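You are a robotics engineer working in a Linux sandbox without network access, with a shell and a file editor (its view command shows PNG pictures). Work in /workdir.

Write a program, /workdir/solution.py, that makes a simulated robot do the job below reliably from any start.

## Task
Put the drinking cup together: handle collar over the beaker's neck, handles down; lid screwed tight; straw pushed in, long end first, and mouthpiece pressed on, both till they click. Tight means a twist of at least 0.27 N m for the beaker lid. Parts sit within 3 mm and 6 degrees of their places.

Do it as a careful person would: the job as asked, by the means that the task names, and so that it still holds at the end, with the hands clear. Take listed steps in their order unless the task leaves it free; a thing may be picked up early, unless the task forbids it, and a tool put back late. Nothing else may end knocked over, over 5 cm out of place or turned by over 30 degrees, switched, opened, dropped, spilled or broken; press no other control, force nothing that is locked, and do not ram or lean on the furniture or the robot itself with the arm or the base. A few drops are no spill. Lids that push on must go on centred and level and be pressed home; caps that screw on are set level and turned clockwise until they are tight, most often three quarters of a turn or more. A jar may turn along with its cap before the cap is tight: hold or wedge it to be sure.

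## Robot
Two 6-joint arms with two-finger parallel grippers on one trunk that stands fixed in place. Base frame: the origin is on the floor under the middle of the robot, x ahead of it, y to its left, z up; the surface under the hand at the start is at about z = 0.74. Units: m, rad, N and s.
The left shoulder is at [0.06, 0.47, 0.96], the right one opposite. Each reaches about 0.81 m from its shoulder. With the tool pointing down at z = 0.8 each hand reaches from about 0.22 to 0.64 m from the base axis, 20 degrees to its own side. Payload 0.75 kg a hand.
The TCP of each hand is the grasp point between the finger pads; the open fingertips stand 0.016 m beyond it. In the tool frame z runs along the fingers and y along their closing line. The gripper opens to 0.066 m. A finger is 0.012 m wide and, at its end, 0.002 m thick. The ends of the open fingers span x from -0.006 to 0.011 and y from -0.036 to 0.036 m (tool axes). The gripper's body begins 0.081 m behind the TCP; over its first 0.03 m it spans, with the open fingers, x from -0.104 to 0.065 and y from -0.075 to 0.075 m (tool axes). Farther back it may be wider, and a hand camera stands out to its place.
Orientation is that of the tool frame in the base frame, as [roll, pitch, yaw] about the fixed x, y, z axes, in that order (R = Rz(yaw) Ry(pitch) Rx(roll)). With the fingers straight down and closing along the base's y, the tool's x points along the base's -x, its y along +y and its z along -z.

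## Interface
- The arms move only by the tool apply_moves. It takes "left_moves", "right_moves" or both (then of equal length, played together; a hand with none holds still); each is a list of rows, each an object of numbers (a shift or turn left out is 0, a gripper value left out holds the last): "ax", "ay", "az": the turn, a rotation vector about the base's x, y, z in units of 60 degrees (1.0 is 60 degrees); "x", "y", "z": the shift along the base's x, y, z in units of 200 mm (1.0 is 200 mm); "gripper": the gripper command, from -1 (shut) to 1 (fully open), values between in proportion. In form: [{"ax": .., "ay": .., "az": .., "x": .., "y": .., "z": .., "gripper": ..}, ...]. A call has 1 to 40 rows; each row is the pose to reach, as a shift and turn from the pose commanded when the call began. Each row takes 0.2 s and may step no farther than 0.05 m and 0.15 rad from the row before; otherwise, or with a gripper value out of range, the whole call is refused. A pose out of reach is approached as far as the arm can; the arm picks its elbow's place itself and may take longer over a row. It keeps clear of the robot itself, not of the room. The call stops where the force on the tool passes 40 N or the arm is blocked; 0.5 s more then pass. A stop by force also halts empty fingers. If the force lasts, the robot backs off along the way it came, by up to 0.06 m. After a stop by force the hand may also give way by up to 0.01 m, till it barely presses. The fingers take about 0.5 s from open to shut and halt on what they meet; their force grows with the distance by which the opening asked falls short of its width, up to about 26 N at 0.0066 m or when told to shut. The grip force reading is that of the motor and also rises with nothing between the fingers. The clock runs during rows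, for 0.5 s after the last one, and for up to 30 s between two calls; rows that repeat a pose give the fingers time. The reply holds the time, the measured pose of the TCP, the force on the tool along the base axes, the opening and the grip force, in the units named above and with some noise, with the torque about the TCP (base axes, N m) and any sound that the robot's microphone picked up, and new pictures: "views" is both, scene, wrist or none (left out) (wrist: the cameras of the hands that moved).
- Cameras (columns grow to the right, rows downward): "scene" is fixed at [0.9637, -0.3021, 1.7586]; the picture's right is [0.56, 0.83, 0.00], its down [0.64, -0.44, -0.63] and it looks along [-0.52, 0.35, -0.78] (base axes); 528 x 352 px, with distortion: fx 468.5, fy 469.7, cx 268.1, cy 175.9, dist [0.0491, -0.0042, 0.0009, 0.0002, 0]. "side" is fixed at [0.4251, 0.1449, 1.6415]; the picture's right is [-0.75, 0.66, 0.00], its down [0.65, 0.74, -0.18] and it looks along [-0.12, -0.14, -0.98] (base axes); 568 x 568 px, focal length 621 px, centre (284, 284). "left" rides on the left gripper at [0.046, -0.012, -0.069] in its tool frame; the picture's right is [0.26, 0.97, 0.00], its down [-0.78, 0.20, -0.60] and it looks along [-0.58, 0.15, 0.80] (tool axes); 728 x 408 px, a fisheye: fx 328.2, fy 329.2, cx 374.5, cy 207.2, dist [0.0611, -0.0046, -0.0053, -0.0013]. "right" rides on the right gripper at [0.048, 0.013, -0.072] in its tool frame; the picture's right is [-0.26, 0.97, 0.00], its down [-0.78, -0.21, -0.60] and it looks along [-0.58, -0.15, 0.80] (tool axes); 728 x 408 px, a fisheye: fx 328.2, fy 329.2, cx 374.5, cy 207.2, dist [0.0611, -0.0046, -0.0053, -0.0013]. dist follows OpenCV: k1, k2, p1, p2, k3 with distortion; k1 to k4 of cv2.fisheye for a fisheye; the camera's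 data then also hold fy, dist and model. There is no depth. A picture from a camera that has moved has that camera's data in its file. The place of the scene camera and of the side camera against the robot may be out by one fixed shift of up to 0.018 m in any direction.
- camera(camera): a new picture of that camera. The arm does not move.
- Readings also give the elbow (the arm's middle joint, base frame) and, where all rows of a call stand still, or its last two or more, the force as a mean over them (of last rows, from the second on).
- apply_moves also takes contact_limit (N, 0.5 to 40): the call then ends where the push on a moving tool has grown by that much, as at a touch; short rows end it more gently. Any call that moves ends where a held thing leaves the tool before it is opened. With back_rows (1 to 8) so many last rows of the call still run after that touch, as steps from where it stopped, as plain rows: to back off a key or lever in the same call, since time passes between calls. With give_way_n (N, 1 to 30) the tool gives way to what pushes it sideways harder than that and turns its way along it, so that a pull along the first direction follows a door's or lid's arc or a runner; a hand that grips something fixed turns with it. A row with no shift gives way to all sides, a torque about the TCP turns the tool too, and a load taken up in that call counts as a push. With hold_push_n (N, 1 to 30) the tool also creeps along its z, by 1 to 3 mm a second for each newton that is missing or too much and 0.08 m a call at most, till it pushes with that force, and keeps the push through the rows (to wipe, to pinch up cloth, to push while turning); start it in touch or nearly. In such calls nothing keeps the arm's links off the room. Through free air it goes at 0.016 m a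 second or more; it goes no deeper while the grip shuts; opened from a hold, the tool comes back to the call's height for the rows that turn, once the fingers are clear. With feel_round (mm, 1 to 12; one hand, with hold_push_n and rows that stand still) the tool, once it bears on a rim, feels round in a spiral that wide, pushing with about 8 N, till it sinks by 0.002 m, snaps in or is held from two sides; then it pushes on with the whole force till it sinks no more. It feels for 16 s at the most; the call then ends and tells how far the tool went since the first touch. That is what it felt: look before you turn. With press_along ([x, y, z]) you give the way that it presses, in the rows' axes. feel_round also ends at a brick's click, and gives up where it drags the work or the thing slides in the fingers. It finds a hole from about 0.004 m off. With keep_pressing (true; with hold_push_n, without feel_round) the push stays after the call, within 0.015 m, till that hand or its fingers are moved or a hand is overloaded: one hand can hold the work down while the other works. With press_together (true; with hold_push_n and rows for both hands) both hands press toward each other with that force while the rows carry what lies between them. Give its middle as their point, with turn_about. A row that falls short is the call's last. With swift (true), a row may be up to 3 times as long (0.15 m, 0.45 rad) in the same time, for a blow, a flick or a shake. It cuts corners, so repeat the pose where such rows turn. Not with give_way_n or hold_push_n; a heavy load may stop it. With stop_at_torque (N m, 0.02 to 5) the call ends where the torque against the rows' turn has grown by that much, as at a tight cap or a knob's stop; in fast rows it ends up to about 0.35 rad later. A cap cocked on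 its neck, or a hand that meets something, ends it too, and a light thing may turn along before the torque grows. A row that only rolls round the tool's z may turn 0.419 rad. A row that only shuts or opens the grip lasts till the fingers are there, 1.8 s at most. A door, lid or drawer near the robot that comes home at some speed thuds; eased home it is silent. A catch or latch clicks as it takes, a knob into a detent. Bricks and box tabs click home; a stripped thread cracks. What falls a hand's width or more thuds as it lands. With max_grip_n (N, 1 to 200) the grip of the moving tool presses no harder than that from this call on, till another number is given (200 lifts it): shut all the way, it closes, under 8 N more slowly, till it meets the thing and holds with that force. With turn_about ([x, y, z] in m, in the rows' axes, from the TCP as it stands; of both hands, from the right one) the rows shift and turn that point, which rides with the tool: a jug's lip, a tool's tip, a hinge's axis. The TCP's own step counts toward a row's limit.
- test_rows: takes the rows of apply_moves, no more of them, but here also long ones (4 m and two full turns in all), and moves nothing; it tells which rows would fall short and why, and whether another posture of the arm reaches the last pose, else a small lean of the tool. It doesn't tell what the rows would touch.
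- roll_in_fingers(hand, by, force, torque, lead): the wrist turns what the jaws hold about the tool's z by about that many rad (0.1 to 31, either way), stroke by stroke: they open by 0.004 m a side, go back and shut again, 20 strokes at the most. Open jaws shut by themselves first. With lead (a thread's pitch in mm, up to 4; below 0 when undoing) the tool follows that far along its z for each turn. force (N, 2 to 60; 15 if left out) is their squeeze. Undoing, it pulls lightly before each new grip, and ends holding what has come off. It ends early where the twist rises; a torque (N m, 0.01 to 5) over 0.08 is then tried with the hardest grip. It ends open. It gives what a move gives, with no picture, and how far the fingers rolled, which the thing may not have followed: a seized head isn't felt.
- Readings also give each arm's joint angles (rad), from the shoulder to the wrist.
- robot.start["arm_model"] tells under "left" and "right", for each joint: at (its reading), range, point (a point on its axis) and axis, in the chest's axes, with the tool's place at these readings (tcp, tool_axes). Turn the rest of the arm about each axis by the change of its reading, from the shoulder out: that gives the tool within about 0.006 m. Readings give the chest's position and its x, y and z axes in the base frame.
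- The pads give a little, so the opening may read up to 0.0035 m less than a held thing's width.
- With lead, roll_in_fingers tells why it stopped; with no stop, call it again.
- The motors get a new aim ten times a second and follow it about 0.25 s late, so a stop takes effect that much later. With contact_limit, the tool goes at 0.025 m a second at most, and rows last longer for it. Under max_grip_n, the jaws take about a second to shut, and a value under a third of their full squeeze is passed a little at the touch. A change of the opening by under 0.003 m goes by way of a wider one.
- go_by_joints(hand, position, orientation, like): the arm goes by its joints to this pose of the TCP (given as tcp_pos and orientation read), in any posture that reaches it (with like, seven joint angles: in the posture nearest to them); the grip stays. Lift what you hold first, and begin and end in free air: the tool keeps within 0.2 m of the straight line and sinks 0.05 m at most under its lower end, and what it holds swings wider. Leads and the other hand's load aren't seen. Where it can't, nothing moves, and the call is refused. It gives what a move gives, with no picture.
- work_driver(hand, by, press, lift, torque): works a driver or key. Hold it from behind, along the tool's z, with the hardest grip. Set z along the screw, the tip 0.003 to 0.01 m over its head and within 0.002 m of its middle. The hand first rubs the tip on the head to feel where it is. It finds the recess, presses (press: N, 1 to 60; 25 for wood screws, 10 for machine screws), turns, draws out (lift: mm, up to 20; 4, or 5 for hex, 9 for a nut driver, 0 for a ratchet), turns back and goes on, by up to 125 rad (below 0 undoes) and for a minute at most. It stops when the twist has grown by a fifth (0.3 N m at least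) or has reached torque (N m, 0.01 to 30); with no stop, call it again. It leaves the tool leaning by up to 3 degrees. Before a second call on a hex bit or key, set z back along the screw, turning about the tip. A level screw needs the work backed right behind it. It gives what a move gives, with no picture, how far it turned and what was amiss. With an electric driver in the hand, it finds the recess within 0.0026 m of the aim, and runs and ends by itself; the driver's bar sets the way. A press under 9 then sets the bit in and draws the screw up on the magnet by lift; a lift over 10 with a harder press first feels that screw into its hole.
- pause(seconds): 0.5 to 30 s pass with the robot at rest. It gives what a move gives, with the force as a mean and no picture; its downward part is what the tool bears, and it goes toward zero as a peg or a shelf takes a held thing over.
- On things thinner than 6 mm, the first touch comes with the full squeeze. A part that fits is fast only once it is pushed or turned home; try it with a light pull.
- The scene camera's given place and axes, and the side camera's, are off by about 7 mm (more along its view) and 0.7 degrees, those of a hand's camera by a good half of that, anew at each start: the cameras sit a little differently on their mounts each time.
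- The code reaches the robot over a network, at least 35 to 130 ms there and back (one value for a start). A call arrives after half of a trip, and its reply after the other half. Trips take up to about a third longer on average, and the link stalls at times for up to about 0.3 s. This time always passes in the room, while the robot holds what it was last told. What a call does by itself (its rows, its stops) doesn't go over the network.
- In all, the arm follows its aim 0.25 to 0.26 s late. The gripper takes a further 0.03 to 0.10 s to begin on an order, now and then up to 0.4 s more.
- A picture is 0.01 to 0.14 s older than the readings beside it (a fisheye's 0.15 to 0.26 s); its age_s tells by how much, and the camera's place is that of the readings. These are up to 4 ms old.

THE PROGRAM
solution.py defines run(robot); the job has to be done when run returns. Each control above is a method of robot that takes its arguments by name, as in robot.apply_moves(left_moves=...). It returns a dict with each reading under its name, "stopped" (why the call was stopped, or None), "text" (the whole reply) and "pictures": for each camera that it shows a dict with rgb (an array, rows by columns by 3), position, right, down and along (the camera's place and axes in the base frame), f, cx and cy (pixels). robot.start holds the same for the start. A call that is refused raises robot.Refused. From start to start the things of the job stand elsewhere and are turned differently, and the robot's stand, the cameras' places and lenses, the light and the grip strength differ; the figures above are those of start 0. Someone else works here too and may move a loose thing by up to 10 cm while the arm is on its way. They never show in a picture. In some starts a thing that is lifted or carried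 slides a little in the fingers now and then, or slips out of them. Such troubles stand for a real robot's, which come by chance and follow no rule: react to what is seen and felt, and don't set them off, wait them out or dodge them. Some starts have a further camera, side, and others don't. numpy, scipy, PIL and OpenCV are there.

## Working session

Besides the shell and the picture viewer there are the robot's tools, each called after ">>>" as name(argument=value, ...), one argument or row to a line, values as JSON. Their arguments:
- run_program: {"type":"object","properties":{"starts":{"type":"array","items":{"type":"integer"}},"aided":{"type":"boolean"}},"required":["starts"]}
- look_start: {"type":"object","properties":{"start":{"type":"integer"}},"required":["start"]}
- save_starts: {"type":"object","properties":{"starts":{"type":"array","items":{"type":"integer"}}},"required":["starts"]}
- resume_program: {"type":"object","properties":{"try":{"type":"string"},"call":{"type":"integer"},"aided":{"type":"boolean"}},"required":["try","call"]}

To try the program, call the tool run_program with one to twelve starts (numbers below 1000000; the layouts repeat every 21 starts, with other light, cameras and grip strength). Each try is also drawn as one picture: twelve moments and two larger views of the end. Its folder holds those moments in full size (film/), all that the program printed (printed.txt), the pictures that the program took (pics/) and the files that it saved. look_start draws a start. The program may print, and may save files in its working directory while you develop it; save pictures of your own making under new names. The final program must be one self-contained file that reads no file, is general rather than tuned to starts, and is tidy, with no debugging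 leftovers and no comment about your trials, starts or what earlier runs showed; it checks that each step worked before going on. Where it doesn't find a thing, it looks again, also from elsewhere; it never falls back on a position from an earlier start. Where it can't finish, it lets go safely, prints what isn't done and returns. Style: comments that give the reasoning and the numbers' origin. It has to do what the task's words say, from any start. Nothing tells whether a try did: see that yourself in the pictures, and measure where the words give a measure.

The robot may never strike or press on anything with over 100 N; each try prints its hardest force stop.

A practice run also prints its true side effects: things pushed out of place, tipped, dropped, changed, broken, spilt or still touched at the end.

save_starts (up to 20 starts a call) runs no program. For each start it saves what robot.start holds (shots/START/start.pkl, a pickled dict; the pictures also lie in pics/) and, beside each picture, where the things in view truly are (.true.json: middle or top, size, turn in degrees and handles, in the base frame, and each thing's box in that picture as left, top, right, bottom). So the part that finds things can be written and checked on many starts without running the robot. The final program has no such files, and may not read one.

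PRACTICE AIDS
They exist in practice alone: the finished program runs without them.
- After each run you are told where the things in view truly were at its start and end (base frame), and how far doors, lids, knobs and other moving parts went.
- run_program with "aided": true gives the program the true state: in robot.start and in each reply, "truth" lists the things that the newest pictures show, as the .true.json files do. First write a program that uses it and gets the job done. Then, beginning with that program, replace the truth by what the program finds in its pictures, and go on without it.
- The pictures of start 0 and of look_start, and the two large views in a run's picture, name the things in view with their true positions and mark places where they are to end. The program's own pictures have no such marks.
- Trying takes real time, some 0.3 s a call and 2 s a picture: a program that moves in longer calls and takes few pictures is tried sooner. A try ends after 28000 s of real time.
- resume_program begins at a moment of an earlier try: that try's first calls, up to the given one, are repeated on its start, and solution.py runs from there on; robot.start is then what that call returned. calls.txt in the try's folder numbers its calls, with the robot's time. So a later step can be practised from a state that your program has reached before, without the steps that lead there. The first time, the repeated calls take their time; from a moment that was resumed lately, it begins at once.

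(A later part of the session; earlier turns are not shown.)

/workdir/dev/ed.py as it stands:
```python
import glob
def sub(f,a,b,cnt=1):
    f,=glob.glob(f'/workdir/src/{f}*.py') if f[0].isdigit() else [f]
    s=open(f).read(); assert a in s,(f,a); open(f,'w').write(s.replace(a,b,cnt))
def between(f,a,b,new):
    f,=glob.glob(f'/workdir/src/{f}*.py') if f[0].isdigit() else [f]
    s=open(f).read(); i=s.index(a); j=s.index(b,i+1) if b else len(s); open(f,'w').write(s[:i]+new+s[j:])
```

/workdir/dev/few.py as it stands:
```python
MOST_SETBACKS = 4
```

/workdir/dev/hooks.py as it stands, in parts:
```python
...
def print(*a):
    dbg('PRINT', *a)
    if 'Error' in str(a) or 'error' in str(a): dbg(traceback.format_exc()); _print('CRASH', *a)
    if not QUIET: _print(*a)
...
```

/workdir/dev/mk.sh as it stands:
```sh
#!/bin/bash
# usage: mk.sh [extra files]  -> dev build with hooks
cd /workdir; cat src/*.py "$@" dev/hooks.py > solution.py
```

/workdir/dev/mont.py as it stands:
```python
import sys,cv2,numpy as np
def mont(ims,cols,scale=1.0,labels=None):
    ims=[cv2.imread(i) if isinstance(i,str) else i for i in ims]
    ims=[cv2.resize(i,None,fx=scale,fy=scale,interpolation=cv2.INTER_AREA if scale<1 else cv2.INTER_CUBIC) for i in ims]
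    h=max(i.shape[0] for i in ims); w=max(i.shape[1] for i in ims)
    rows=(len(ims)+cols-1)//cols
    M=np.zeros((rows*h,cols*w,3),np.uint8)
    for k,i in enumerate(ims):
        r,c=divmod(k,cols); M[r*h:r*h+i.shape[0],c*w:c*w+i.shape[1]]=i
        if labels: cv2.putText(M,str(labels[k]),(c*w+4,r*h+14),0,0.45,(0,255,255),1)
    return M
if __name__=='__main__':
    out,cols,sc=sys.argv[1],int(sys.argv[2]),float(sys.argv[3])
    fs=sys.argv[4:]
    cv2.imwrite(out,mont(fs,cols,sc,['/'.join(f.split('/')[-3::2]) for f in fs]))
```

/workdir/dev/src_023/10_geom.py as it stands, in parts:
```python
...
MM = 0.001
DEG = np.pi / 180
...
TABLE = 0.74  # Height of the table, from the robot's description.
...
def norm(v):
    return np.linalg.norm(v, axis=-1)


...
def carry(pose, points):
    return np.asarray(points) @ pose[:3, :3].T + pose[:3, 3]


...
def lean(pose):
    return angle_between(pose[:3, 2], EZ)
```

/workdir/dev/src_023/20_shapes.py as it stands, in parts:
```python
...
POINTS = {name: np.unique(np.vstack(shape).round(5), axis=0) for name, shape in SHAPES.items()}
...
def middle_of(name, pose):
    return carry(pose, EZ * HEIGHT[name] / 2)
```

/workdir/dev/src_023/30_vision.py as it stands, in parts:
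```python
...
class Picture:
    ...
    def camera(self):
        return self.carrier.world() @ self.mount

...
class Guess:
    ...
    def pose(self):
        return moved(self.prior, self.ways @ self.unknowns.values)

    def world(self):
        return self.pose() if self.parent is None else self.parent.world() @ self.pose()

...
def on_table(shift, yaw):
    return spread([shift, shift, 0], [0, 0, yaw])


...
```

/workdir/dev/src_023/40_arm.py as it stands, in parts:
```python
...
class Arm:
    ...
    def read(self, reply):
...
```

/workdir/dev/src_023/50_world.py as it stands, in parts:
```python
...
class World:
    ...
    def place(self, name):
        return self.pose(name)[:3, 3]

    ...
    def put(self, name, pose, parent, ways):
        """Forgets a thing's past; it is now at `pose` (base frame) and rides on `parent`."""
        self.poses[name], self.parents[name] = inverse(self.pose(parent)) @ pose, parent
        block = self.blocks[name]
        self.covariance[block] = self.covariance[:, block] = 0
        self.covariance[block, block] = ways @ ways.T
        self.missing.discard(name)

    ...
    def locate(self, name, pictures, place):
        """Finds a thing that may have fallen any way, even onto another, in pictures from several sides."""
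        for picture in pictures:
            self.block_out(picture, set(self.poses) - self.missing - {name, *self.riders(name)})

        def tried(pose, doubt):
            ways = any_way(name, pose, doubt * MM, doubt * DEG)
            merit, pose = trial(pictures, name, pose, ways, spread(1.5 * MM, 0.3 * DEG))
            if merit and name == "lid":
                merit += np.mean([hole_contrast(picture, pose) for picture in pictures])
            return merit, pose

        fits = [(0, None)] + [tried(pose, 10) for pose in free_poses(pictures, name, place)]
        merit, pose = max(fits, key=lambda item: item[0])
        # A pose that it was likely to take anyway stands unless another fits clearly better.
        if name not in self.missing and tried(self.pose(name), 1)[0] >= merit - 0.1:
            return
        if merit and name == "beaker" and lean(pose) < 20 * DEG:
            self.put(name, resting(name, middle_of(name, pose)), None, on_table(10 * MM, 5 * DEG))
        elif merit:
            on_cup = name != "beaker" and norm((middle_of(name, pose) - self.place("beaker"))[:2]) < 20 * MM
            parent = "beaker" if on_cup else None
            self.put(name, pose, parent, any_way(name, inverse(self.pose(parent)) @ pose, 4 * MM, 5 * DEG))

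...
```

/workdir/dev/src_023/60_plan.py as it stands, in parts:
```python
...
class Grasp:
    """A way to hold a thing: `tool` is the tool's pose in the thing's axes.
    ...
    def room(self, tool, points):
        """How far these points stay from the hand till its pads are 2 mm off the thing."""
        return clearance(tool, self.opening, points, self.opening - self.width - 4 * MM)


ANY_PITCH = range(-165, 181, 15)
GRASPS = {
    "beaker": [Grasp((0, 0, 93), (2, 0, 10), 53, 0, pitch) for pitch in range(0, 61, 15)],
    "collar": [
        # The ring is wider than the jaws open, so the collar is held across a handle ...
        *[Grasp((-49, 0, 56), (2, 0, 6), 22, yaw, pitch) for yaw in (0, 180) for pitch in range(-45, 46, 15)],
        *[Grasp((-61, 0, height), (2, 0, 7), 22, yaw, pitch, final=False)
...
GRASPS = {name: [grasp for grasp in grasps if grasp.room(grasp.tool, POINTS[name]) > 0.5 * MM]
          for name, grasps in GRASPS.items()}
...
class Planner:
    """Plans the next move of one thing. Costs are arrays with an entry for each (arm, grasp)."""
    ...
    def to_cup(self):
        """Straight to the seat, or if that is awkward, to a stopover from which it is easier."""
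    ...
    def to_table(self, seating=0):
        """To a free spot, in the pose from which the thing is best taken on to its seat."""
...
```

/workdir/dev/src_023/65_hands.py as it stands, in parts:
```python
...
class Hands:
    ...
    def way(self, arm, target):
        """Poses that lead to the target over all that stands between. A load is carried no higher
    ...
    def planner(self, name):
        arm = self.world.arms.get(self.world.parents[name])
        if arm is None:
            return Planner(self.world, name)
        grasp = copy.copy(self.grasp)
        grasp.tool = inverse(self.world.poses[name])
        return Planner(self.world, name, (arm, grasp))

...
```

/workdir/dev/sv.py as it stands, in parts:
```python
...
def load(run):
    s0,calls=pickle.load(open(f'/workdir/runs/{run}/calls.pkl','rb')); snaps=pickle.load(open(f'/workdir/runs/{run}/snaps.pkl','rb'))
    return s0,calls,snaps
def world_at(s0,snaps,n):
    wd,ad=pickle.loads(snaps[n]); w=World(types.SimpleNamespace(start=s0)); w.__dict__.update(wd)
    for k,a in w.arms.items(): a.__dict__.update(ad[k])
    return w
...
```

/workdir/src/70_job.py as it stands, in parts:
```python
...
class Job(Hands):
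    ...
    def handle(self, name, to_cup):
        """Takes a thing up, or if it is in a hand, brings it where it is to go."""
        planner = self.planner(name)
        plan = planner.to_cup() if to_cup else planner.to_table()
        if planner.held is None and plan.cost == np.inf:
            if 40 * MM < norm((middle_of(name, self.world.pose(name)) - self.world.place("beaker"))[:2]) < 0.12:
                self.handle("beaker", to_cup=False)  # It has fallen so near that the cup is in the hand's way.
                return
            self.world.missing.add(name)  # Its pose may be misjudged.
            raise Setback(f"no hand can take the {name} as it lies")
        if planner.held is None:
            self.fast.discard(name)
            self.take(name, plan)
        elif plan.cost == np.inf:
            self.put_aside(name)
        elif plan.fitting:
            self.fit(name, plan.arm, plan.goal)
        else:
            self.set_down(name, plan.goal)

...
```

```bash
cd /workdir && python3 -c "
import cv2,numpy as np
d='runs/023_start2112/pics/'
ims=[cv2.imread(d+n+'.png') for n in ('076_left','079_left','083_right','057_left')]
cv2.imwrite('/tmp/a.png',np.vstack([np.hstack(ims[:2]),np.hstack(ims[2:])]))
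"; cat runs/023_start2112/pics/076_left.json; cat dev/pl2.py; cat dev/drop.py
```

```text
{"position": [0.2451, 0.1429, 1.0666], "right": [0.5941, 0.8044, -0.0042], "down": [0.6449, -0.4733, 0.6002], "along": [0.4808, -0.3592, -0.7999], "f": 328.2, "cx": 374.5, "cy": 207.2, "fy": 329.2, "dist": [0.0611, -0.0046, -0.0053, -0.0013], "model": "fisheye", "age_s": 0.2}exec(open('/workdir/dev/pl.py').read().split("if __name__")[0])
rng=np.random.default_rng(int(sys.argv[1]))
for name,tip in [('collar',(65,0))]*4+[('collar',(180,0))]*2+[('collar',(0,90))]*2+[('collar','far')]*3+[('lid',(180,0)),('lid',(90,0))]+[('straw',(88,0))]*3+[('mouthpiece',(90,0))]*3+[('beaker',(92,0))]*2:
    s=rng.integers(21); w,w.clutter=true_world(s)
    if s in (8,11,18,20): w.put('beaker',resting('beaker',free_spots(w,'beaker')[0]),None,on_table(0,0))
    for n in SEAT:
        if n==name or name=='beaker': break
        w.put(n,Planner(w,n).to_cup().goal,'beaker',on_table(0,0))
    while True:
        if tip=='far': pose=resting(name,w.arms['left'].shoulder+rng.uniform(.72,.77)*turn(rng.uniform(-40,-20)*DEG*EZ)@EX,rng.uniform(0,7))
        else: pose=resting(name,w.place('beaker')+(w.place(name)-w.place('beaker'))*rng.uniform()+rng.normal(0,.05,3),rng.uniform(0,7),tip)
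        if KDTree(obstacles(w,name)).query(carry(pose,CLOUDS[name]))[0].min()>.012: break
    w.put(name,pose,None,on_table(0,0)); o=f'{s} {name} {tip}'; t0=time.time()
    for k in range(5):
        P=Planner(w,name); p=P.to_table() if name=='beaker' else P.to_cup(); o+=' | '+show(p)
        if p.cost==np.inf: o+=f' taking {P.taking.min():.1f}'
        if p.fitting or p.cost==np.inf or name=='beaker': break
        w.put(name,p.goal,None,on_table(0,0))
    print(o,f'{time.time()-t0:.0f}s',flush=True)
# ---- practice only: drops each part once ----
DROPS = {'collar', 'lid', 'straw', 'mouthpiece', 'beaker'}
_follow = Arm.follow
_init = Hands.__init__
def _init2(self, robot):
    _init(self, robot); Arm.world = self.world
    Arm.rng = np.random.default_rng(int(abs(sum(robot.start['left_tcp_pos'])) * 1e4))
    global MOST_STEPS, MOST_SETBACKS
    MOST_STEPS, MOST_SETBACKS = 50, 13
Hands.__init__ = _init2
def _follow2(self, poses, step):
    held = [n for n in self.world.riders(self.name) if n in DROPS]
    if held and len(poses) > 2:
        DROPS.discard(held[0]); k = min(int(self.rng.uniform(.2, 1.25) * len(poses)) + 1, len(poses))
        _follow(self, poses[:k], step); dbg('PRINT DROP', held[0], k, len(poses), self.world.place(held[0]) * 1e3)
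        try: _follow(self, [turned(self.pose(), turn(self.rng.normal(0, 9 * DEG, 3) * [1, 1, 0] * (held[0] != 'beaker')))], step)
        except Setback: pass
        self.play([self.aim], min(self.gap + .005, OPEN)); self.jaws(0)
        raise Setback('dropped')
    _follow(self, poses, step)
Arm.follow = _follow2
```

View /tmp/a.png

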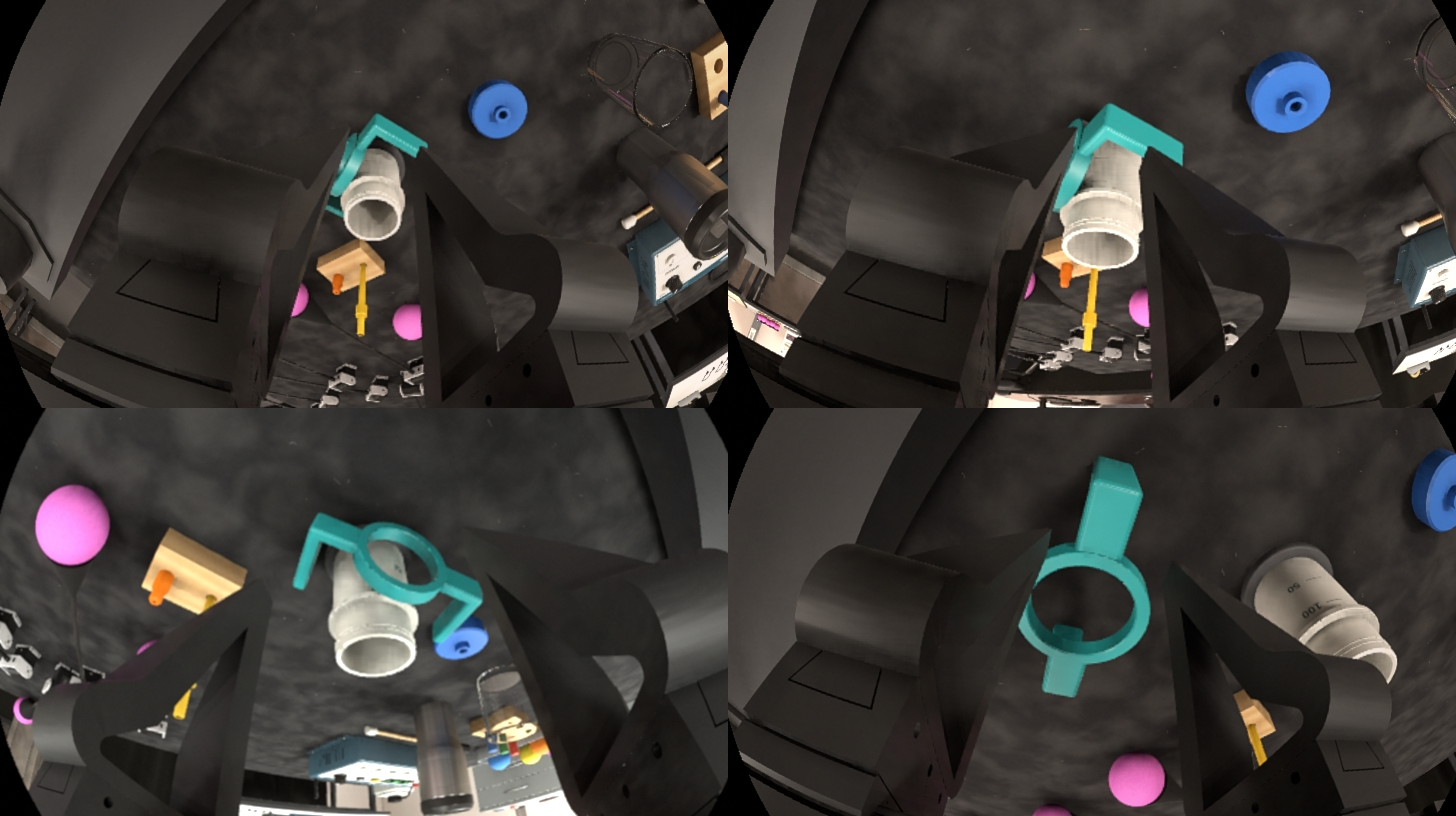

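```bash
cd /workdir && cat > dev/res.py <<'EOF'
# ---- practice only: resume ----
_run0 = run
def run(robot):
    import pickle
    s0, _ = pickle.load(open('/workdir/runs/024_start2112/calls.pkl', 'rb'))
    st = {**s0, **robot.start, **robot.pause(seconds=.5)}
    pics = {}
    for c in ('left', 'right', 'scene', 'side'):
        try: pics[c] = robot.camera(camera=c)['pictures'][c]
        except robot.Refused: pass
    st['pictures'] = pics; robot.start = st
    _run0(robot)
EOF
dev/mk.sh dev/few.py dev/res.py; cat dev/pl.py dev/sv.py dev/ds.py dev/ev.sh
```

```text
import sys,pickle,glob,time,types
sys.path.insert(0,'/workdir/dev')
exec(''.join(open(f).read() for f in sorted(glob.glob('/workdir/src/*.py'))))
from lay import things
TN = {'beaker': 'drinking beaker', 'collar': 'handle collar', 'lid': 'beaker lid', 'straw': 'valve straw', 'mouthpiece': 'mouthpiece', 'holder': 'straw holder'}
def true_world(s):
    r=types.SimpleNamespace(start=pickle.load(open(f'/workdir/shots/{s}/start.pkl','rb')))
    w=World(r); T={t['name']:t for t in things(s)}
    for n in('beaker','collar','lid'): w.put(n,resting(n,T[TN[n]]['centre'],T[TN[n]]['yaw']*DEG),None,on_table(0,0))
    yaw=bearing(np.subtract(T['mouthpiece']['centre'],T['valve straw']['centre']))
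    w.put('holder',resting('holder',T['straw holder']['centre'],yaw),None,on_table(0,0))
    for n,p in IN_HOLDER.items(): w.put(n,w.pose('holder')@make_pose(p),'holder',on_table(0,0))
    cl=[]
    for t in things(s):
        if t['name'] in('tumbler','travel mug','foam ball'):
            h={'tumbler':92,'travel mug':175,'foam ball':62}[t['name']]; r=30 if 'ball' in t['name'] else 41
            cl.append(thinned(np.vstack(lathe([(r,0),(r,h),(11,h)])))+[*t['centre'][:2],TABLE])
    return w,np.vstack(cl)

def show(p): return f'{p.cost:.1f}'+(f' {p.arm.name[0]} p{180-lean(p.grasp.tool)/DEG:.0f} w{p.grasp.width*1e3:.0f}'+('' if p.fitting else f' STOP{lean(p.goal)/DEG:.0f}') if p.cost<np.inf else '')
if __name__=='__main__':
  for s in range(21):
    w,w.clutter=true_world(s); t0=time.time(); place=w.place('beaker')
    o=f'{s:2d} st{min(screwing_strain(a,place) for a in w.arms.values()):.1f} room{elbow_room(obstacles(w,"beaker",*SEAT),place)*1e3:.0f}'
    for n in SEAT:
        p=Planner(w,n).to_cup(); o+=f' | {n[:3]} '+show(p)
        w.put(n,p.goal if p.fitting else shifted(w.pose('beaker'),SEAT[n]*EZ),'beaker',on_table(0,0))
    print(o,f'{time.time()-t0:.1f}s')
# survey pictures of a run, offline
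import sys,pickle,glob,time,types,re
sys.path.insert(0,'/workdir/dev')
exec(''.join(open(f).read() for f in sorted(glob.glob('/workdir/src/*.py'))))
from lay import things
from mont import mont
np.set_printoptions(precision=3,suppress=True,linewidth=200)
def load(run):
    s0,calls=pickle.load(open(f'/workdir/runs/{run}/calls.pkl','rb')); snaps=pickle.load(open(f'/workdir/runs/{run}/snaps.pkl','rb'))
    return s0,calls,snaps
def world_at(s0,snaps,n):
    wd,ad=pickle.loads(snaps[n]); w=World(types.SimpleNamespace(start=s0)); w.__dict__.update(wd)
    for k,a in w.arms.items(): a.__dict__.update(ad[k])
    return w
def data_at(calls,n):
    (h,p),=calls[n-1][2]['pictures'].items(); return h,dict(p,rgb=cv2.imdecode(p['rgb'],1))
def survey(run,count=6):
    s0,calls,snaps=load(run); ns=sorted(snaps)[:count]; W=world_at(s0,snaps,ns[-1]); views=[]
    for n in ns:
        w=world_at(s0,snaps,n); h,d=data_at(calls,n); views.append((W.arms[h],w.picture(w.arms[h],d),w.arms[h].joints))
    return W,views
# dataset of looks: yields (run, n, world, pictures, guesses, ok names)
exec(open('/workdir/dev/sv.py').read())
TN = {'beaker': 'drinking beaker', 'collar': 'handle collar', 'lid': 'beaker lid', 'straw': 'valve straw', 'mouthpiece': 'mouthpiece', 'holder': 'straw holder'}
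def looks(run,every=1,only=None):
    s0,calls,snaps=load(run)
    for n in sorted(snaps)[::every]:
        if only and n not in only: continue
        w=world_at(s0,snaps,n); pics={}; T={}
        for m in (n-1,n):
            if calls[m-1][0]=='camera' and (m==n or (m not in snaps and calls[m-1][1]['camera'] in w.arms)):
                h,d=data_at(calls,m); pics[h]=w.picture(w.arms[h],d); pics[h].carrier,=independent((w.arms[h].pose(),spread(0,0),None)); pics[h].data=d
                T.update({t['name']:t for t in calls[m-1][2].get('truth') or []})
        gs=independent(*[(w.pose(k),spread(0,0),k) for k in w.poses])
        ok={k for k in w.poses if TN[k] in T and norm(middle_of(k,w.pose(k))-T[TN[k]]['centre'])<.011}
        yield n,w,pics,gs,ok
#!/bin/bash
# notable events of runs
for d in /workdir/runs/$1*; do echo "== $(basename $d): $(grep -c '> take' $d/log.txt) takes, torque $(grep '< stroke' $d/log.txt | awk '{print $5,$6}' | tr '\n' ' ') snaps $(grep -c '< press heard' $d/log.txt)"; grep -E 'PRINT|REFUSED|enter False|set_down|press_again|> find|put_aside|Traceback|Error|TEXT|< watch' $d/log.txt | grep -vE 'stops so far|heard: snap$|Setback: dropped|> find|thud' | cut -c1-150 | head -${2:-10}; done
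```

>>> resume_program(
  try="023_start2112",
  call=80,
  aided=true,
)

```text
start 2112: the program ran to its end; ended at 330 s after 73 calls; force stops 0; side effects: none; picture: runs/025_start2112/film.png
truly, at the start (base frame, m): drinking beaker middle [0.394, 0.027, 0.789], turned -105.0 degrees; handle collar middle [0.568, 0.071, 0.771], turned 25.0 degrees; beaker lid middle [0.414, 0.181, 0.753], turned -31.0 degrees; valve straw middle [0.496, -0.07, 0.808], turned -94.0 degrees; mouthpiece middle [0.493, -0.114, 0.778], turned -94.0 degrees; foam ball middle [0.476, -0.201, 0.772], turned -87.0 degrees; straw holder middle [0.494, -0.092, 0.756], turned -94.0 degrees; second target rod middle [0.552, -0.196, 0.774], turned to -0.0 degrees (shut 0.0, open 8.0); foam ball middle [0.508, -0.392, 0.773], turned -75.0 degrees; lid middle [0.58, 0.33, 0.9], turned -60.0 degrees; tumbler middle [0.445, 0.33, 0.786], turned -90.0 degrees; fifth target rod middle [0.567, -0.377, 0.774], turned to 0.0 degrees (shut 0.0, open 8.0); foam ball middle [0.641, -0.087, 0.772], turned -83.0 degrees; travel mug middle [0.58, 0.33, 0.816], turned -60.0 degrees; first target rod middle [0.701, -0.08, 0.774], turned to -0.0 degrees (shut 0.0, open 8.0)
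truly, at the end (base frame, m): drinking beaker middle [0.394, 0.027, 0.789], turned -105.0 degrees; handle collar middle [0.379, 0.029, 0.78], turned -71.0 degrees; beaker lid middle [0.414, 0.181, 0.753], turned -31.0 degrees; valve straw middle [0.496, -0.07, 0.808], turned -94.0 degrees; mouthpiece middle [0.493, -0.114, 0.778], turned -94.0 degrees; tumbler middle [0.445, 0.33, 0.786], turned -90.0 degrees; lid middle [0.58, 0.33, 0.9], turned -60.0 degrees; foam ball middle [0.476, -0.201, 0.772], turned -87.0 degrees; foam ball middle [0.508, -0.392, 0.773], turned -75.0 degrees; wooden peg middle [0.43, 0.5, 0.77], turned -90.0 degrees; travel mug middle [0.58, 0.33, 0.816], turned -60.0 degrees; second target rod middle [0.552, -0.196, 0.774], turned to -0.0 degrees (shut 0.0, open 8.0); fifth target rod middle [0.567, -0.377, 0.774], turned to 0.0 degrees (shut 0.0, open 8.0); wooden peg middle [0.43, 0.57, 0.77], turned -90.0 degrees; straw holder middle [0.494, -0.092, 0.756], turned -94.0 degrees; wooden peg middle [0.564, 0.482, 0.776], turned -90.0 degrees
truly, parts that move: second target rod turns from 0 (shut) to 8 (open) degrees: -0 at the start, -0 to -0 on the way, -0 at the end; fifth target rod turns from 0 (shut) to 8 (open) degrees: 0 at the start, 0 to 0 on the way, 0 at the end; first target rod turns from 0 (shut) to 8 (open) degrees: -0 at the start, -0 to -0 on the way, -0 at the end; fourth target rod turns from 0 (shut) to 8 (open) degrees: 0 at the start, 0 to 0 on the way, 0 at the end; first servo bracket turns from -2 (shut) to 90 (open) degrees: -1.6 at the start, -1.6 to -1.6 on the way, -1.6 at the end; sixth target rod turns from 0 (shut) to 8 (open) degrees: 0 at the start, 0 to 0 on the way, 0 at the end; fifth servo bracket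 turns from -1 (shut) to 90 (open) degrees: -1.4 at the start, -1.4 to -1.4 on the way, -1.4 at the end
```

```bash
cd /workdir && cat src/*.py > solution.py; cut -c1-230 runs/025_start2112/log.txt | head -60
```

```text
[12 150s] mount 0.79 [2.1 -1.5 -11.6 3.3 4.1 -7. ]
[12 150s] look l bea 56/70[0 2 0] lid 79/79[-4 2 0] hol 22/22[2 5 -4] str 52/57[1 5 0] MISSING {'collar'} 0.6s
[19 160s] mount 0.74 [0.1 3.4 -4.7 -0.8 6.1 3.5]
[19 160s] look r bea 34/40[-1 3 0] hol 56/56[1 7 -4] str 55/57[-1 7 0] mou 22/22[1 8 0] MISSING {'collar'} 0.6s
[19 160s] > watch left 
[21 167s] look l bea 124/125[1 2 0] hol 37/37[3 3 -4] str 76/80[2 4 0] mou 11/11[2 3 0] MISSING {'collar'} 0.3s
[21 167s] > watch left 
[23 170s] look l lid 52/56[-1 2 0] MISSING {'collar'} 0.6s
[23 170s] > watch right 
[25 174s] look r bea 56/97[2 3 0] lid 8/12[0 2 0] hol 90/90[3 5 -4] str 86/89[2 5 0] mou 38/38[3 5 0] MISSING {'collar'} 0.9s
[25 174s] > watch right 
[27 178s] look r MISSING {'collar'} 0.6s
[27 178s] > find collar
[28 178s] > watch left 
[30 183s] look l bea 100/107[2 3 0] lid 102/102[0 4 0] hol 37/37[4 5 -4] str 64/68[3 5 0] mou 19/19[3 5 0] MISSING {'collar'} 0.6s
[30 183s] > watch left 
[32 186s] look l bea 75/113[1 5 0] lid 126/126[-1 5 0] hol 42/43[3 6 -4] str 73/79[3 6 0] mou 24/24[3 6 0] MISSING {'collar'} 0.9s
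[32 186s] > watch right 
[32 186s] > park left
[35 195s] look r bea 97/143[1 5 0] lid 26/36[-1 5 0] hol 92/92[3 7 -4] str 59/60[2 7 -1] mou 40/40[3 7 0] MISSING {'collar'} 0.8s
[35 195s] PRINT locate collar 3 ('new', 'beaker', 88, ([2., 4., -0.])) col[379. 29.] y-71 t88 z-8
[35 195s] > to_table 
[35 195s] PRINT Setback: no hand can take the collar as it lies
[35 195s] > recover
[38 216s] > find collar
[38 216s] > watch left 
[38 216s] > park right
[41 222s] look l bea 76/77[1 5 0] lid 89/91[-1 6 0] hol 38/38[2 7 -4] str 54/61[2 7 -1] mou 20/20[2 7 0] col 112/113[1 5 0]t88/88 0.7s
[41 222s] > watch left 
[43 226s] look l bea 84/84[1 5 0] lid 126/126[-1 6 0] hol 21/21[3 7 -4] str 56/57[2 7 -1] mou 20/20[2 7 0] col 162/167[1 5 0]t88/88 0.3s
[43 226s] > watch right 
[43 226s] > park left
[46 232s] look r bea 113/118[1 6 0] lid 53/54[-1 6 0] hol 63/63[3 7 -4] str 2/3[2 7 -1] mou 35/35[2 7 0] col 266/274[1 6 0]t88/88 0.3s
[46 232s] PRINT locate collar 3 ('kept', 'beaker', 88, ([1., 6., 0.])) col[379. 29.] y-71 t88 z-8
[46 232s] > to_table 
[46 232s] PRINT Setback: no hand can take the collar as it lies
[46 232s] > recover
[49 252s] > find collar
[49 252s] > watch left 
[49 252s] > park right
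[52 258s] look l bea 74/77[2 5 0] lid 91/91[-1 6 0] hol 39/39[3 7 -4] str 56/61[2 7 0] mou 20/20[2 7 0] col 110/112[1 5 0]t88/88 0.9s
[52 258s] > watch left 
[54 261s] look l bea 87/87[2 6 0] lid 127/127[-1 6 0] hol 22/22[3 7 -4] str 56/57[2 7 -1] mou 19/19[2 7 0] col 163/167[1 5 0]t88/88 0.2s
[54 261s] > watch right 
[54 261s] > park left
[57 268s] look r bea 114/119[1 6 0] lid 52/53[-1 6 0] hol 64/64[3 7 -4] str 3/6[2 7 -1] mou 35/35[2 7 0] col 272/274[1 6 0]t88/88 0.4s
[57 268s] PRINT locate collar 3 ('kept', 'beaker', 88, ([1., 6., 0.])) col[379. 29.] y-71 t88 z-8
[57 268s] > to_table 
[57 268s] PRINT Setback: no hand can take the collar as it lies
[57 268s] > recover
[60 288s] > find collar
[60 288s] > watch left 
[60 288s] > park right
[63 294s] look l bea 73/76[2 5 0] lid 90/90[-1 6 0] hol 39/39[3 7 -4] str 54/58[2 7 0] mou 20/20[2 7 0] col 113/114[1 5 0]t88/88 0.9s
[63 294s] > watch left 
[65 298s] look l bea 87/87[2 5 0] lid 129/129[-1 6 0] hol 23/23[3 7 -4] str 56/57[2 7 -1] mou 20/20[2 7 0] col 167/170[1 5 0]t88/88 0.4s
[65 298s] > watch right 
[65 298s] > park left
[68 305s] look r bea 115/117[2 6 0] lid 54/54[-1 6 0] hol 63/63[3 7 -4] str 3/5[2 7 -1] mou 36/36[3 7 0] col 269/275[1 6 0]t88/88 0.3s
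[68 305s] PRINT locate collar 3 ('kept', 'beaker', 88, ([1., 6., 0.])) col[379. 29.] y-71 t88 z-8
```

```bash
cd /workdir && cat > /tmp/t.py <<'EOF'
exec(open('/workdir/dev/sv.py').read())
s0,calls,snaps=load('025_start2112'); w=world_at(s0,snaps,57)
print(w.pose('collar'), w.pose('beaker')[:3,3], w.parents, w.missing)
P=Planner(w,'collar')
print(np.sort(P.taking)[:10])
for i in np.argsort(P.taking)[:6]:
    a,g=P.holds[i]; print(P.taking[i],a.name,g.width,g.tool[:3,3],g.tool[:3,2],g.final)
t=time.time(); p=P.to_cup(); print(p.cost,time.time()-t)
P=Planner(w,'beaker'); print(np.sort(P.taking)[:5]); print(P.to_table().cost)
EOF
OMP_NUM_THREADS=1 python3 /tmp/t.py
```

```text
[[-0.328 -0.112 -0.938  0.408]
 [ 0.918  0.196 -0.344  0.045]
 [ 0.223 -0.974  0.039  0.779]
 [ 0.     0.     0.     1.   ]] [0.395 0.033 0.74 ] {'beaker': None, 'lid': None, 'holder': None, 'straw': 'holder', 'mouthpiece': 'holder', 'collar': 'beaker'} set()
[inf inf inf inf inf inf inf inf inf inf]
inf left 0.022 [-0.046  0.     0.061] [-0.259  0.    -0.966] True
inf left 0.022 [-0.047  0.     0.062] [ 0.  0. -1.] True
inf left 0.022 [-0.049  0.     0.062] [ 0.259  0.    -0.966] True
inf left 0.022 [-0.05   0.     0.062] [ 0.5    0.    -0.866] True
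inf left 0.022 [-0.052  0.     0.062] [ 0.707  0.    -0.707] True
inf left 0.022 [-0.055  0.     0.059] [ 0.707 -0.    -0.707] True
inf 12.35167145729065
[0.025 0.052 0.054 0.21  0.213]
0.03306413355486131
```

```bash
cd /workdir && cat > /tmp/t.py <<'EOF'
exec(open('/workdir/dev/sv.py').read())
def show(p): return f'{p.cost:.1f}'+(f' {p.arm.name[0]} p{180-lean(p.grasp.tool)/DEG:.0f} w{p.grasp.width*1e3:.0f}'+('' if p.fitting else f' STOP{lean(p.goal)/DEG:.0f}') if p.cost<np.inf else '')
print({k:len(v) for k,v in GRASPS.items()})
new=[(h,yaw,pitch,Grasp((-61.2, 0, h), (2, 0, 7), 10, yaw, pitch, final=False)) for h in (20,38) for yaw in (90,-90) for pitch in ANY_PITCH]
new=[n for n in new if n[3].room(n[3].tool,POINTS['collar'])>.5*MM]; print([n[:3] for n in new if n[1]==90])
GRASPS['collar']+=[n[3] for n in new]
s0,calls,snaps=load('025_start2112'); w=world_at(s0,snaps,57)
P=Planner(w,'collar')
for i in np.argsort(P.taking)[:6]:
    a,g=P.holds[i]; print(P.taking[i],a.name,g.width,g.tool[:3,3],g.tool[:3,2],g.final)
for k in range(4):
    t=time.time(); p=Planner(w,'collar').to_cup(); print(show(p),time.time()-t)
    if p.fitting or p.cost==np.inf: break
    w.put('collar',p.goal,None,on_table(0,0))
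EOF
OMP_NUM_THREADS=1 python3 /tmp/t.py; cat src/35_fingers.py | head -30
```

```text
{'beaker': 5, 'collar': 138, 'lid': 24, 'straw': 62, 'mouthpiece': 30}
[(20, 90, -165), (20, 90, -150), (20, 90, -135), (20, 90, -120), (20, 90, -105), (20, 90, -90), (20, 90, -75), (20, 90, 90), (20, 90, 105), (20, 90, 120), (20, 90, 135), (20, 90, 150), (20, 90, 165), (20, 90, 180), (38, 90, -165), (38, 90, -150), (38, 90, -135), (38, 90, -120), (38, 90, -105), (38, 90, 105), (38, 90, 120), (38, 90, 135), (38, 90, 150), (38, 90, 165), (38, 90, 180)]
inf left 0.022 [-0.046  0.     0.061] [-0.259  0.    -0.966] True
inf left 0.022 [-0.047  0.     0.062] [ 0.  0. -1.] True
inf left 0.022 [-0.049  0.     0.062] [ 0.259  0.    -0.966] True
inf left 0.022 [-0.05   0.     0.062] [ 0.5    0.    -0.866] True
inf left 0.022 [-0.052  0.     0.062] [ 0.707  0.    -0.707] True
inf left 0.022 [-0.055  0.     0.059] [ 0.707 -0.    -0.707] True
inf 14.871946811676025
# ---------------------------------------------------------------------------------------------
# The fingers as the hand's own camera sees them (tool axes, mm, y counted from the pad).
# Their straight edges were measured in pictures taken at several openings.
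# ---------------------------------------------------------------------------------------------

FINGER_EDGES = (((-3.1, 0.6, 13.0), (-17.8, 4.5, -30.0), 30),  # Far edge of the inner face,
                ((-0.8, 0.4, 15.3), (6.3, 0.4, 15.3), 10),  # the tip,
                ((8.2, 2.5, 13.5), (14.9, 17.2, -20.0), 24))  # near edge of the outer face.
# Cross-sections from the tip back: z, least and most x, least and most y.
FINGER_SECTIONS = ((15.3, -2.3, 7.9, 0.4, 1.8), (-22, -15.1, 15.5, 3.6, 18.2), (-31, -18.2, 19.5, 4.4, 30),
                   (-42, -22, 19, 5.3, 34), (-66, -30, 15, 7, 40))


def finger_shape(gap):
    cuts = [np.array([(x, y + gap / MM / 2, z) for x in (x0, x1) for y in (y0, y1)])
            for z, x0, x1, y0, y1 in FINGER_SECTIONS]
    finger = [piece for pair in zip(cuts, cuts[1:]) for piece in sweep(*pair)]
    return finger + [piece * [1, -1, 1] for piece in finger]


def find_mount(pictures, gaps):
    """The camera's true pose in the tool frame, from the fingers' edges at several openings.

    The given pose is off by several millimetres, more than the open jaws have to spare round
    the lid. Also returns the share of the edges' points that were found."""
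    lens = copy.copy(pictures[0])
    lines = [np.linspace(a, b, count) * [1, side, 1] * MM for a, b, count in FINGER_EDGES for side in (1, -1)]
    shut = np.vstack(lines)
    points = np.vstack([shut + np.sign(shut) * EY * gap / 2 for gap in gaps])
    along = np.vstack([np.gradient(line, axis=0) for line in lines] * len(gaps))
```

```bash
cd /workdir && python3 - <<'EOF'
exec(open('/workdir/dev/ed.py').read())
sub('50','''            on_cup = name != "beaker" and norm((middle_of(name, pose) - self.place("beaker"))[:2]) < 20 * MM
            parent = "beaker" if on_cup else None
''','''            raised = carry(pose, POINTS[name])[:, 2].min() > TABLE + 12 * MM  # Over the beaker's foot, too.
            on_cup = name != "beaker" and raised and norm((middle_of(name, pose) - self.place("beaker"))[:2]) < 20 * MM
            parent = "beaker" if on_cup else None
''')
sub('70','''        planner = self.planner(name)
        plan = planner.to_cup() if to_cup else planner.to_table()
        if planner.held is None and plan.cost == np.inf:
            if 40 * MM < norm((middle_of(name, self.world.pose(name)) - self.world.place("beaker"))[:2]) < 0.12:
                self.handle("beaker", to_cup=False)  # It has fallen so near that the cup is in the hand's way.
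                return
            self.world.missing.add(name)  # Its pose may be misjudged.
''','''        world, planner = self.world, self.planner(name)
        plan = planner.to_cup() if to_cup else planner.to_table()
        if planner.held is None and plan.cost == np.inf:
            apart = norm((middle_of(name, world.pose(name)) - world.place("beaker"))[:2])
            if name != "beaker" and world.parents[name] is None and apart < 0.12:
                self.handle("beaker", to_cup=False)  # It has fallen so near that the cup is in the hand's way.
                return
            world.missing.add(name)  # Its pose may be misjudged.
''')
EOF
dev/mk.sh dev/res.py
```

```text
(no output)
```

>>> resume_program(
  try="023_start2112",
  call=80,
  aided=true,
)

```text
start 2112: the program ran to its end; ended at 1135 s after 606 calls; force stops 0; side effects: none; picture: runs/026_start2112/film.png
truly, at the start (base frame, m): drinking beaker middle [0.394, 0.027, 0.789], turned -105.0 degrees; handle collar middle [0.568, 0.071, 0.771], turned 25.0 degrees; beaker lid middle [0.414, 0.181, 0.753], turned -31.0 degrees; valve straw middle [0.496, -0.07, 0.808], turned -94.0 degrees; mouthpiece middle [0.493, -0.114, 0.778], turned -94.0 degrees; foam ball middle [0.476, -0.201, 0.772], turned -87.0 degrees; straw holder middle [0.494, -0.092, 0.756], turned -94.0 degrees; second target rod middle [0.552, -0.196, 0.774], turned to -0.0 degrees (shut 0.0, open 8.0); foam ball middle [0.508, -0.392, 0.773], turned -75.0 degrees; lid middle [0.58, 0.33, 0.9], turned -60.0 degrees; tumbler middle [0.445, 0.33, 0.786], turned -90.0 degrees; fifth target rod middle [0.567, -0.377, 0.774], turned to 0.0 degrees (shut 0.0, open 8.0); foam ball middle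 [0.641, -0.087, 0.772], turned -83.0 degrees; travel mug middle [0.58, 0.33, 0.816], turned -60.0 degrees; first target rod middle [0.701, -0.08, 0.774], turned to -0.0 degrees (shut 0.0, open 8.0)
truly, at the end (base frame, m): drinking beaker middle [0.33, 0.01, 0.789], turned -84.0 degrees; handle collar middle [0.315, 0.006, 0.78], turned -54.0 degrees; beaker lid middle [0.414, 0.181, 0.753], turned -31.0 degrees; valve straw middle [0.496, -0.07, 0.808], turned -94.0 degrees; mouthpiece middle [0.493, -0.114, 0.778], turned -94.0 degrees; tumbler middle [0.445, 0.33, 0.786], turned -90.0 degrees; lid middle [0.58, 0.33, 0.9], turned -60.0 degrees; foam ball middle [0.476, -0.201, 0.772], turned -87.0 degrees; foam ball middle [0.508, -0.392, 0.773], turned -75.0 degrees; wooden peg middle [0.43, 0.5, 0.77], turned -90.0 degrees; travel mug middle [0.58, 0.33, 0.816], turned -60.0 degrees; second target rod middle [0.552, -0.196, 0.774], turned to -0.0 degrees (shut 0.0, open 8.0); fifth target rod middle [0.567, -0.377, 0.774], turned to 0.0 degrees (shut 0.0, open 8.0); wooden peg middle [0.43, 0.57, 0.77], turned -90.0 degrees; straw holder middle [0.494, -0.092, 0.756], turned -94.0 degrees; wooden peg middle [0.564, 0.482, 0.776], turned -90.0 degrees
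truly, parts that move: second target rod turns from 0 (shut) to 8 (open) degrees: -0 at the start, -0 to -0 on the way, -0 at the end; fifth target rod turns from 0 (shut) to 8 (open) degrees: 0 at the start, 0 to 0 on the way, 0 at the end; first target rod turns from 0 (shut) to 8 (open) degrees: -0 at the start, -0 to -0 on the way, -0 at the end; fourth target rod turns from 0 (shut) to 8 (open) degrees: 0 at the start, 0 to 0 on the way, 0 at the end
```

```bash
cd /workdir && cp dev/src_023/../src_023/10_geom.py /dev/null; cat dev/src_023/*.py > solution.py; grep -vE '> (watch|park)' runs/026_start2112/log.txt | cut -c1-200 | sed -n 12,75p
```

```text
[35 193s] look r bea 99/138[2 4 0] lid 26/36[0 4 0] hol 92/92[3 6 -4] str 60/64[3 6 -1] mou 40/40[3 6 0] MISSING {'collar'} 0.7s
[35 193s] PRINT locate collar 3 ('new', None, 88, ([2., 4., 0.])) col[379. 29.] y-71 t88 z-8
[35 193s] > to_table 
[35 193s] > to_table
[35 193s] > take beaker left c0.2 p15 w53
[38 213s] look l bea 173/173[2 4 0] lid 120/123[0 3 0] hol 48/48[4 5 -4] col 129/129[2 4 0]t88/88 0.2s
[40 215s] look l bea 188/188[2 4 0] lid 122/125[0 4 0] hol 41/41[4 5 -4] col 178/181[2 4 0]t88/88 0.2s
[43 218s] look l bea 212/218[2 4 0] lid 129/132[0 4 0] hol 13/13[4 5 -4] col 246/247[2 4 0]t88/88 0.2s
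[46 222s] look l bea 177/215[1 4 0]t1/1 lid 103/127[0 4 0] hol 46/46[4 5 -4] MISSING {'collar'} 1.1s
[46 222s] < take gap 52.00 lean 1.06
[46 222s] > to_table
[46 222s] > set_down beaker 
[48 225s] look l bea 180/215[2 3 0]t1/1 lid 69/69[-1 4 0] MISSING {'collar'} 1.0s
[50 228s] look l bea 179/215[2 4 0]t1/0 lid 61/61[-1 3 0] MISSING {'collar'} 1.0s
[56 235s] look l bea 178/180[3 3 0] lid 67/68[0 2 0] hol 7/7[5 4 -4] MISSING {'collar'} 0.8s
[56 235s] > find collar
[58 240s] look l bea 85/86[3 3 0] lid 90/91[0 3 0] hol 49/49[4 4 -4] str 57/62[3 4 -1] mou 20/20[4 4 0] col 117/120[2 2 0]t88/88 0.8s
[60 243s] look l bea 89/110[3 3 0] lid 136/136[1 3 0] hol 23/23[5 3 -4] mou 20/20[4 3 0] col 106/114[2 2 0]t88/88 0.2s
[62 247s] look r bea 97/111[3 3 0] lid 37/37[1 3 0] hol 88/88[4 4 -4] str 83/90[3 4 -1] mou 38/39[4 4 0] col 238/243[2 2 0]t88/88 0.2s
[62 247s] PRINT locate collar 3 ('kept', None, 88, ([2., 2., 0.])) col[321. 20.] y-66 t88 z-8
[62 247s] > to_table 
[62 247s] > to_table
[62 247s] > take beaker right c0.2 p15 w53
[65 266s] look r bea 183/183[3 3 0] hol 56/56[4 4 -4] str 1/3[4 4 -1] mou 35/35[4 4 0] col 109/110[2 2 0]t88/88 0.2s
[67 268s] look r bea 207/207[3 3 0] hol 52/52[4 4 -4] mou 32/32[4 3 0] col 168/179[2 2 0]t88/88 0.2s
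[70 271s] look r bea 222/228[3 3 0] hol 45/45[4 4 -4] mou 11/11[4 4 0] col 259/270[3 2 0]t88/88 0.2s
[75 277s] look r bea 186/221[3 3 0]t1/1 hol 55/55[4 4 -4] str 0/1[3 4 -1] mou 34/35[3 4 0] MISSING {'collar'} 1.3s
[75 277s] < take gap 52.10 lean 1.19
[75 277s] > to_table
[75 277s] > set_down beaker 
[77 280s] look r bea 184/220[3 2 0]t1/1 hol 49/49[4 4 -4] mou 24/25[3 4 0] MISSING {'collar'} 1.0s
[79 282s] look r bea 185/221[3 2 1] hol 47/47[4 4 -4] mou 13/14[4 4 0] MISSING {'collar'} 1.0s
[85 290s] look r bea 182/183[3 3 0] hol 50/50[4 5 -4] mou 35/35[4 5 0] col 112/118[3 3 0]t88/88 0.5s
[85 290s] > to_table 
[85 290s] > to_table
[85 290s] > take beaker right c0.1 p15 w53
[87 300s] look r bea 183/183[3 3 0] hol 53/53[4 5 -4] mou 34/34[4 4 0] col 111/114[3 3 0]t88/88 0.2s
[89 302s] look r bea 202/202[3 3 0] hol 47/47[4 5 -4] mou 23/24[4 5 0] col 177/188[3 2 0]t88/88 0.2s
[92 304s] look r bea 226/232[3 3 0] hol 42/42[4 5 -4] mou 7/7[4 4 0] col 232/245[3 3 0]t88/88 0.2s
[95 309s] look r bea 192/224[4 3 -1] lid 13/13[1 2 0] hol 53/53[5 4 -4] mou 35/36[4 4 0] MISSING {'collar'} 1.0s
[95 309s] < take gap 52.30 lean 0.27
[95 309s] > to_table
[95 309s] > set_down beaker 
[97 311s] look r bea 191/223[3 3 0] hol 50/50[4 4 -4] mou 31/31[4 4 0] MISSING {'collar'} 1.0s
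[99 314s] look r bea 193/225[3 2 0] hol 48/48[4 4 -4] mou 18/19[4 4 0] MISSING {'collar'} 1.0s
[105 321s] look r bea 185/185[3 3 0] hol 52/52[5 5 -4] mou 34/34[5 5 0] col 118/123[4 4 0]t88/88 0.4s
[105 321s] > to_table 
[105 321s] > to_table
[105 321s] > take beaker right c0.1 p15 w53
[107 331s] look r bea 182/182[3 3 0] lid 6/6[1 3 0] hol 51/51[5 5 -4] mou 32/34[4 5 0] col 104/108[4 4 0]t88/88 0.2s
[109 333s] look r bea 203/203[3 4 0] hol 48/48[5 5 -4] mou 21/22[5 5 0] col 164/174[4 4 0]t88/88 0.2s
[112 336s] look r bea 217/223[3 3 0] hol 40/40[5 5 -4] mou 4/4[4 5 0] col 232/242[4 4 0]t88/88 0.2s
[115 340s] look r bea 167/167[4 3 0] lid 63/64[1 3 0] hol 73/73[5 5 -4] str 15/16[4 5 -1] mou 33/34[5 5 0] col 123/135[3 4 0]t88/88 0.4s
[115 340s] PRINT Setback: the beaker isn't in the fingers as it was
[115 340s] > recover
[116 341s]   TEXT go_by_joints stopped (right hand): the held thing left the tool; the commanded pose is now the measured one
[116 341s] PRINT Setback: the left hand fell short: stopped (right hand): the held thing left the tool; the commanded pose is now the measured one
[119 344s] > find beaker
[122 352s] look l bea 86/97[4 3 0] lid 97/99[2 4 0] hol 40/40[5 5 -4] str 58/63[4 5 -1] mou 20/20[4 5 0] col 93/96[3 3 0]t88/88 0.4s
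[122 352s] > to_table 
[122 352s] > to_table
[122 352s] > take beaker right c0.1 p15 w53
[126 370s] look r bea 182/182[4 3 0] lid 9/9[2 3 0] hol 48/49[5 5 -4] mou 22/23[4 5 0]t0/1 col 119/130[4 4 0]t88/88 0.2s
[128 372s] look r bea 199/199[4 3 0] hol 46/46[5 5 -4] mou 16/17[5 4 0]t0/1 col 163/172[4 4 0]t88/88 0.2s
```

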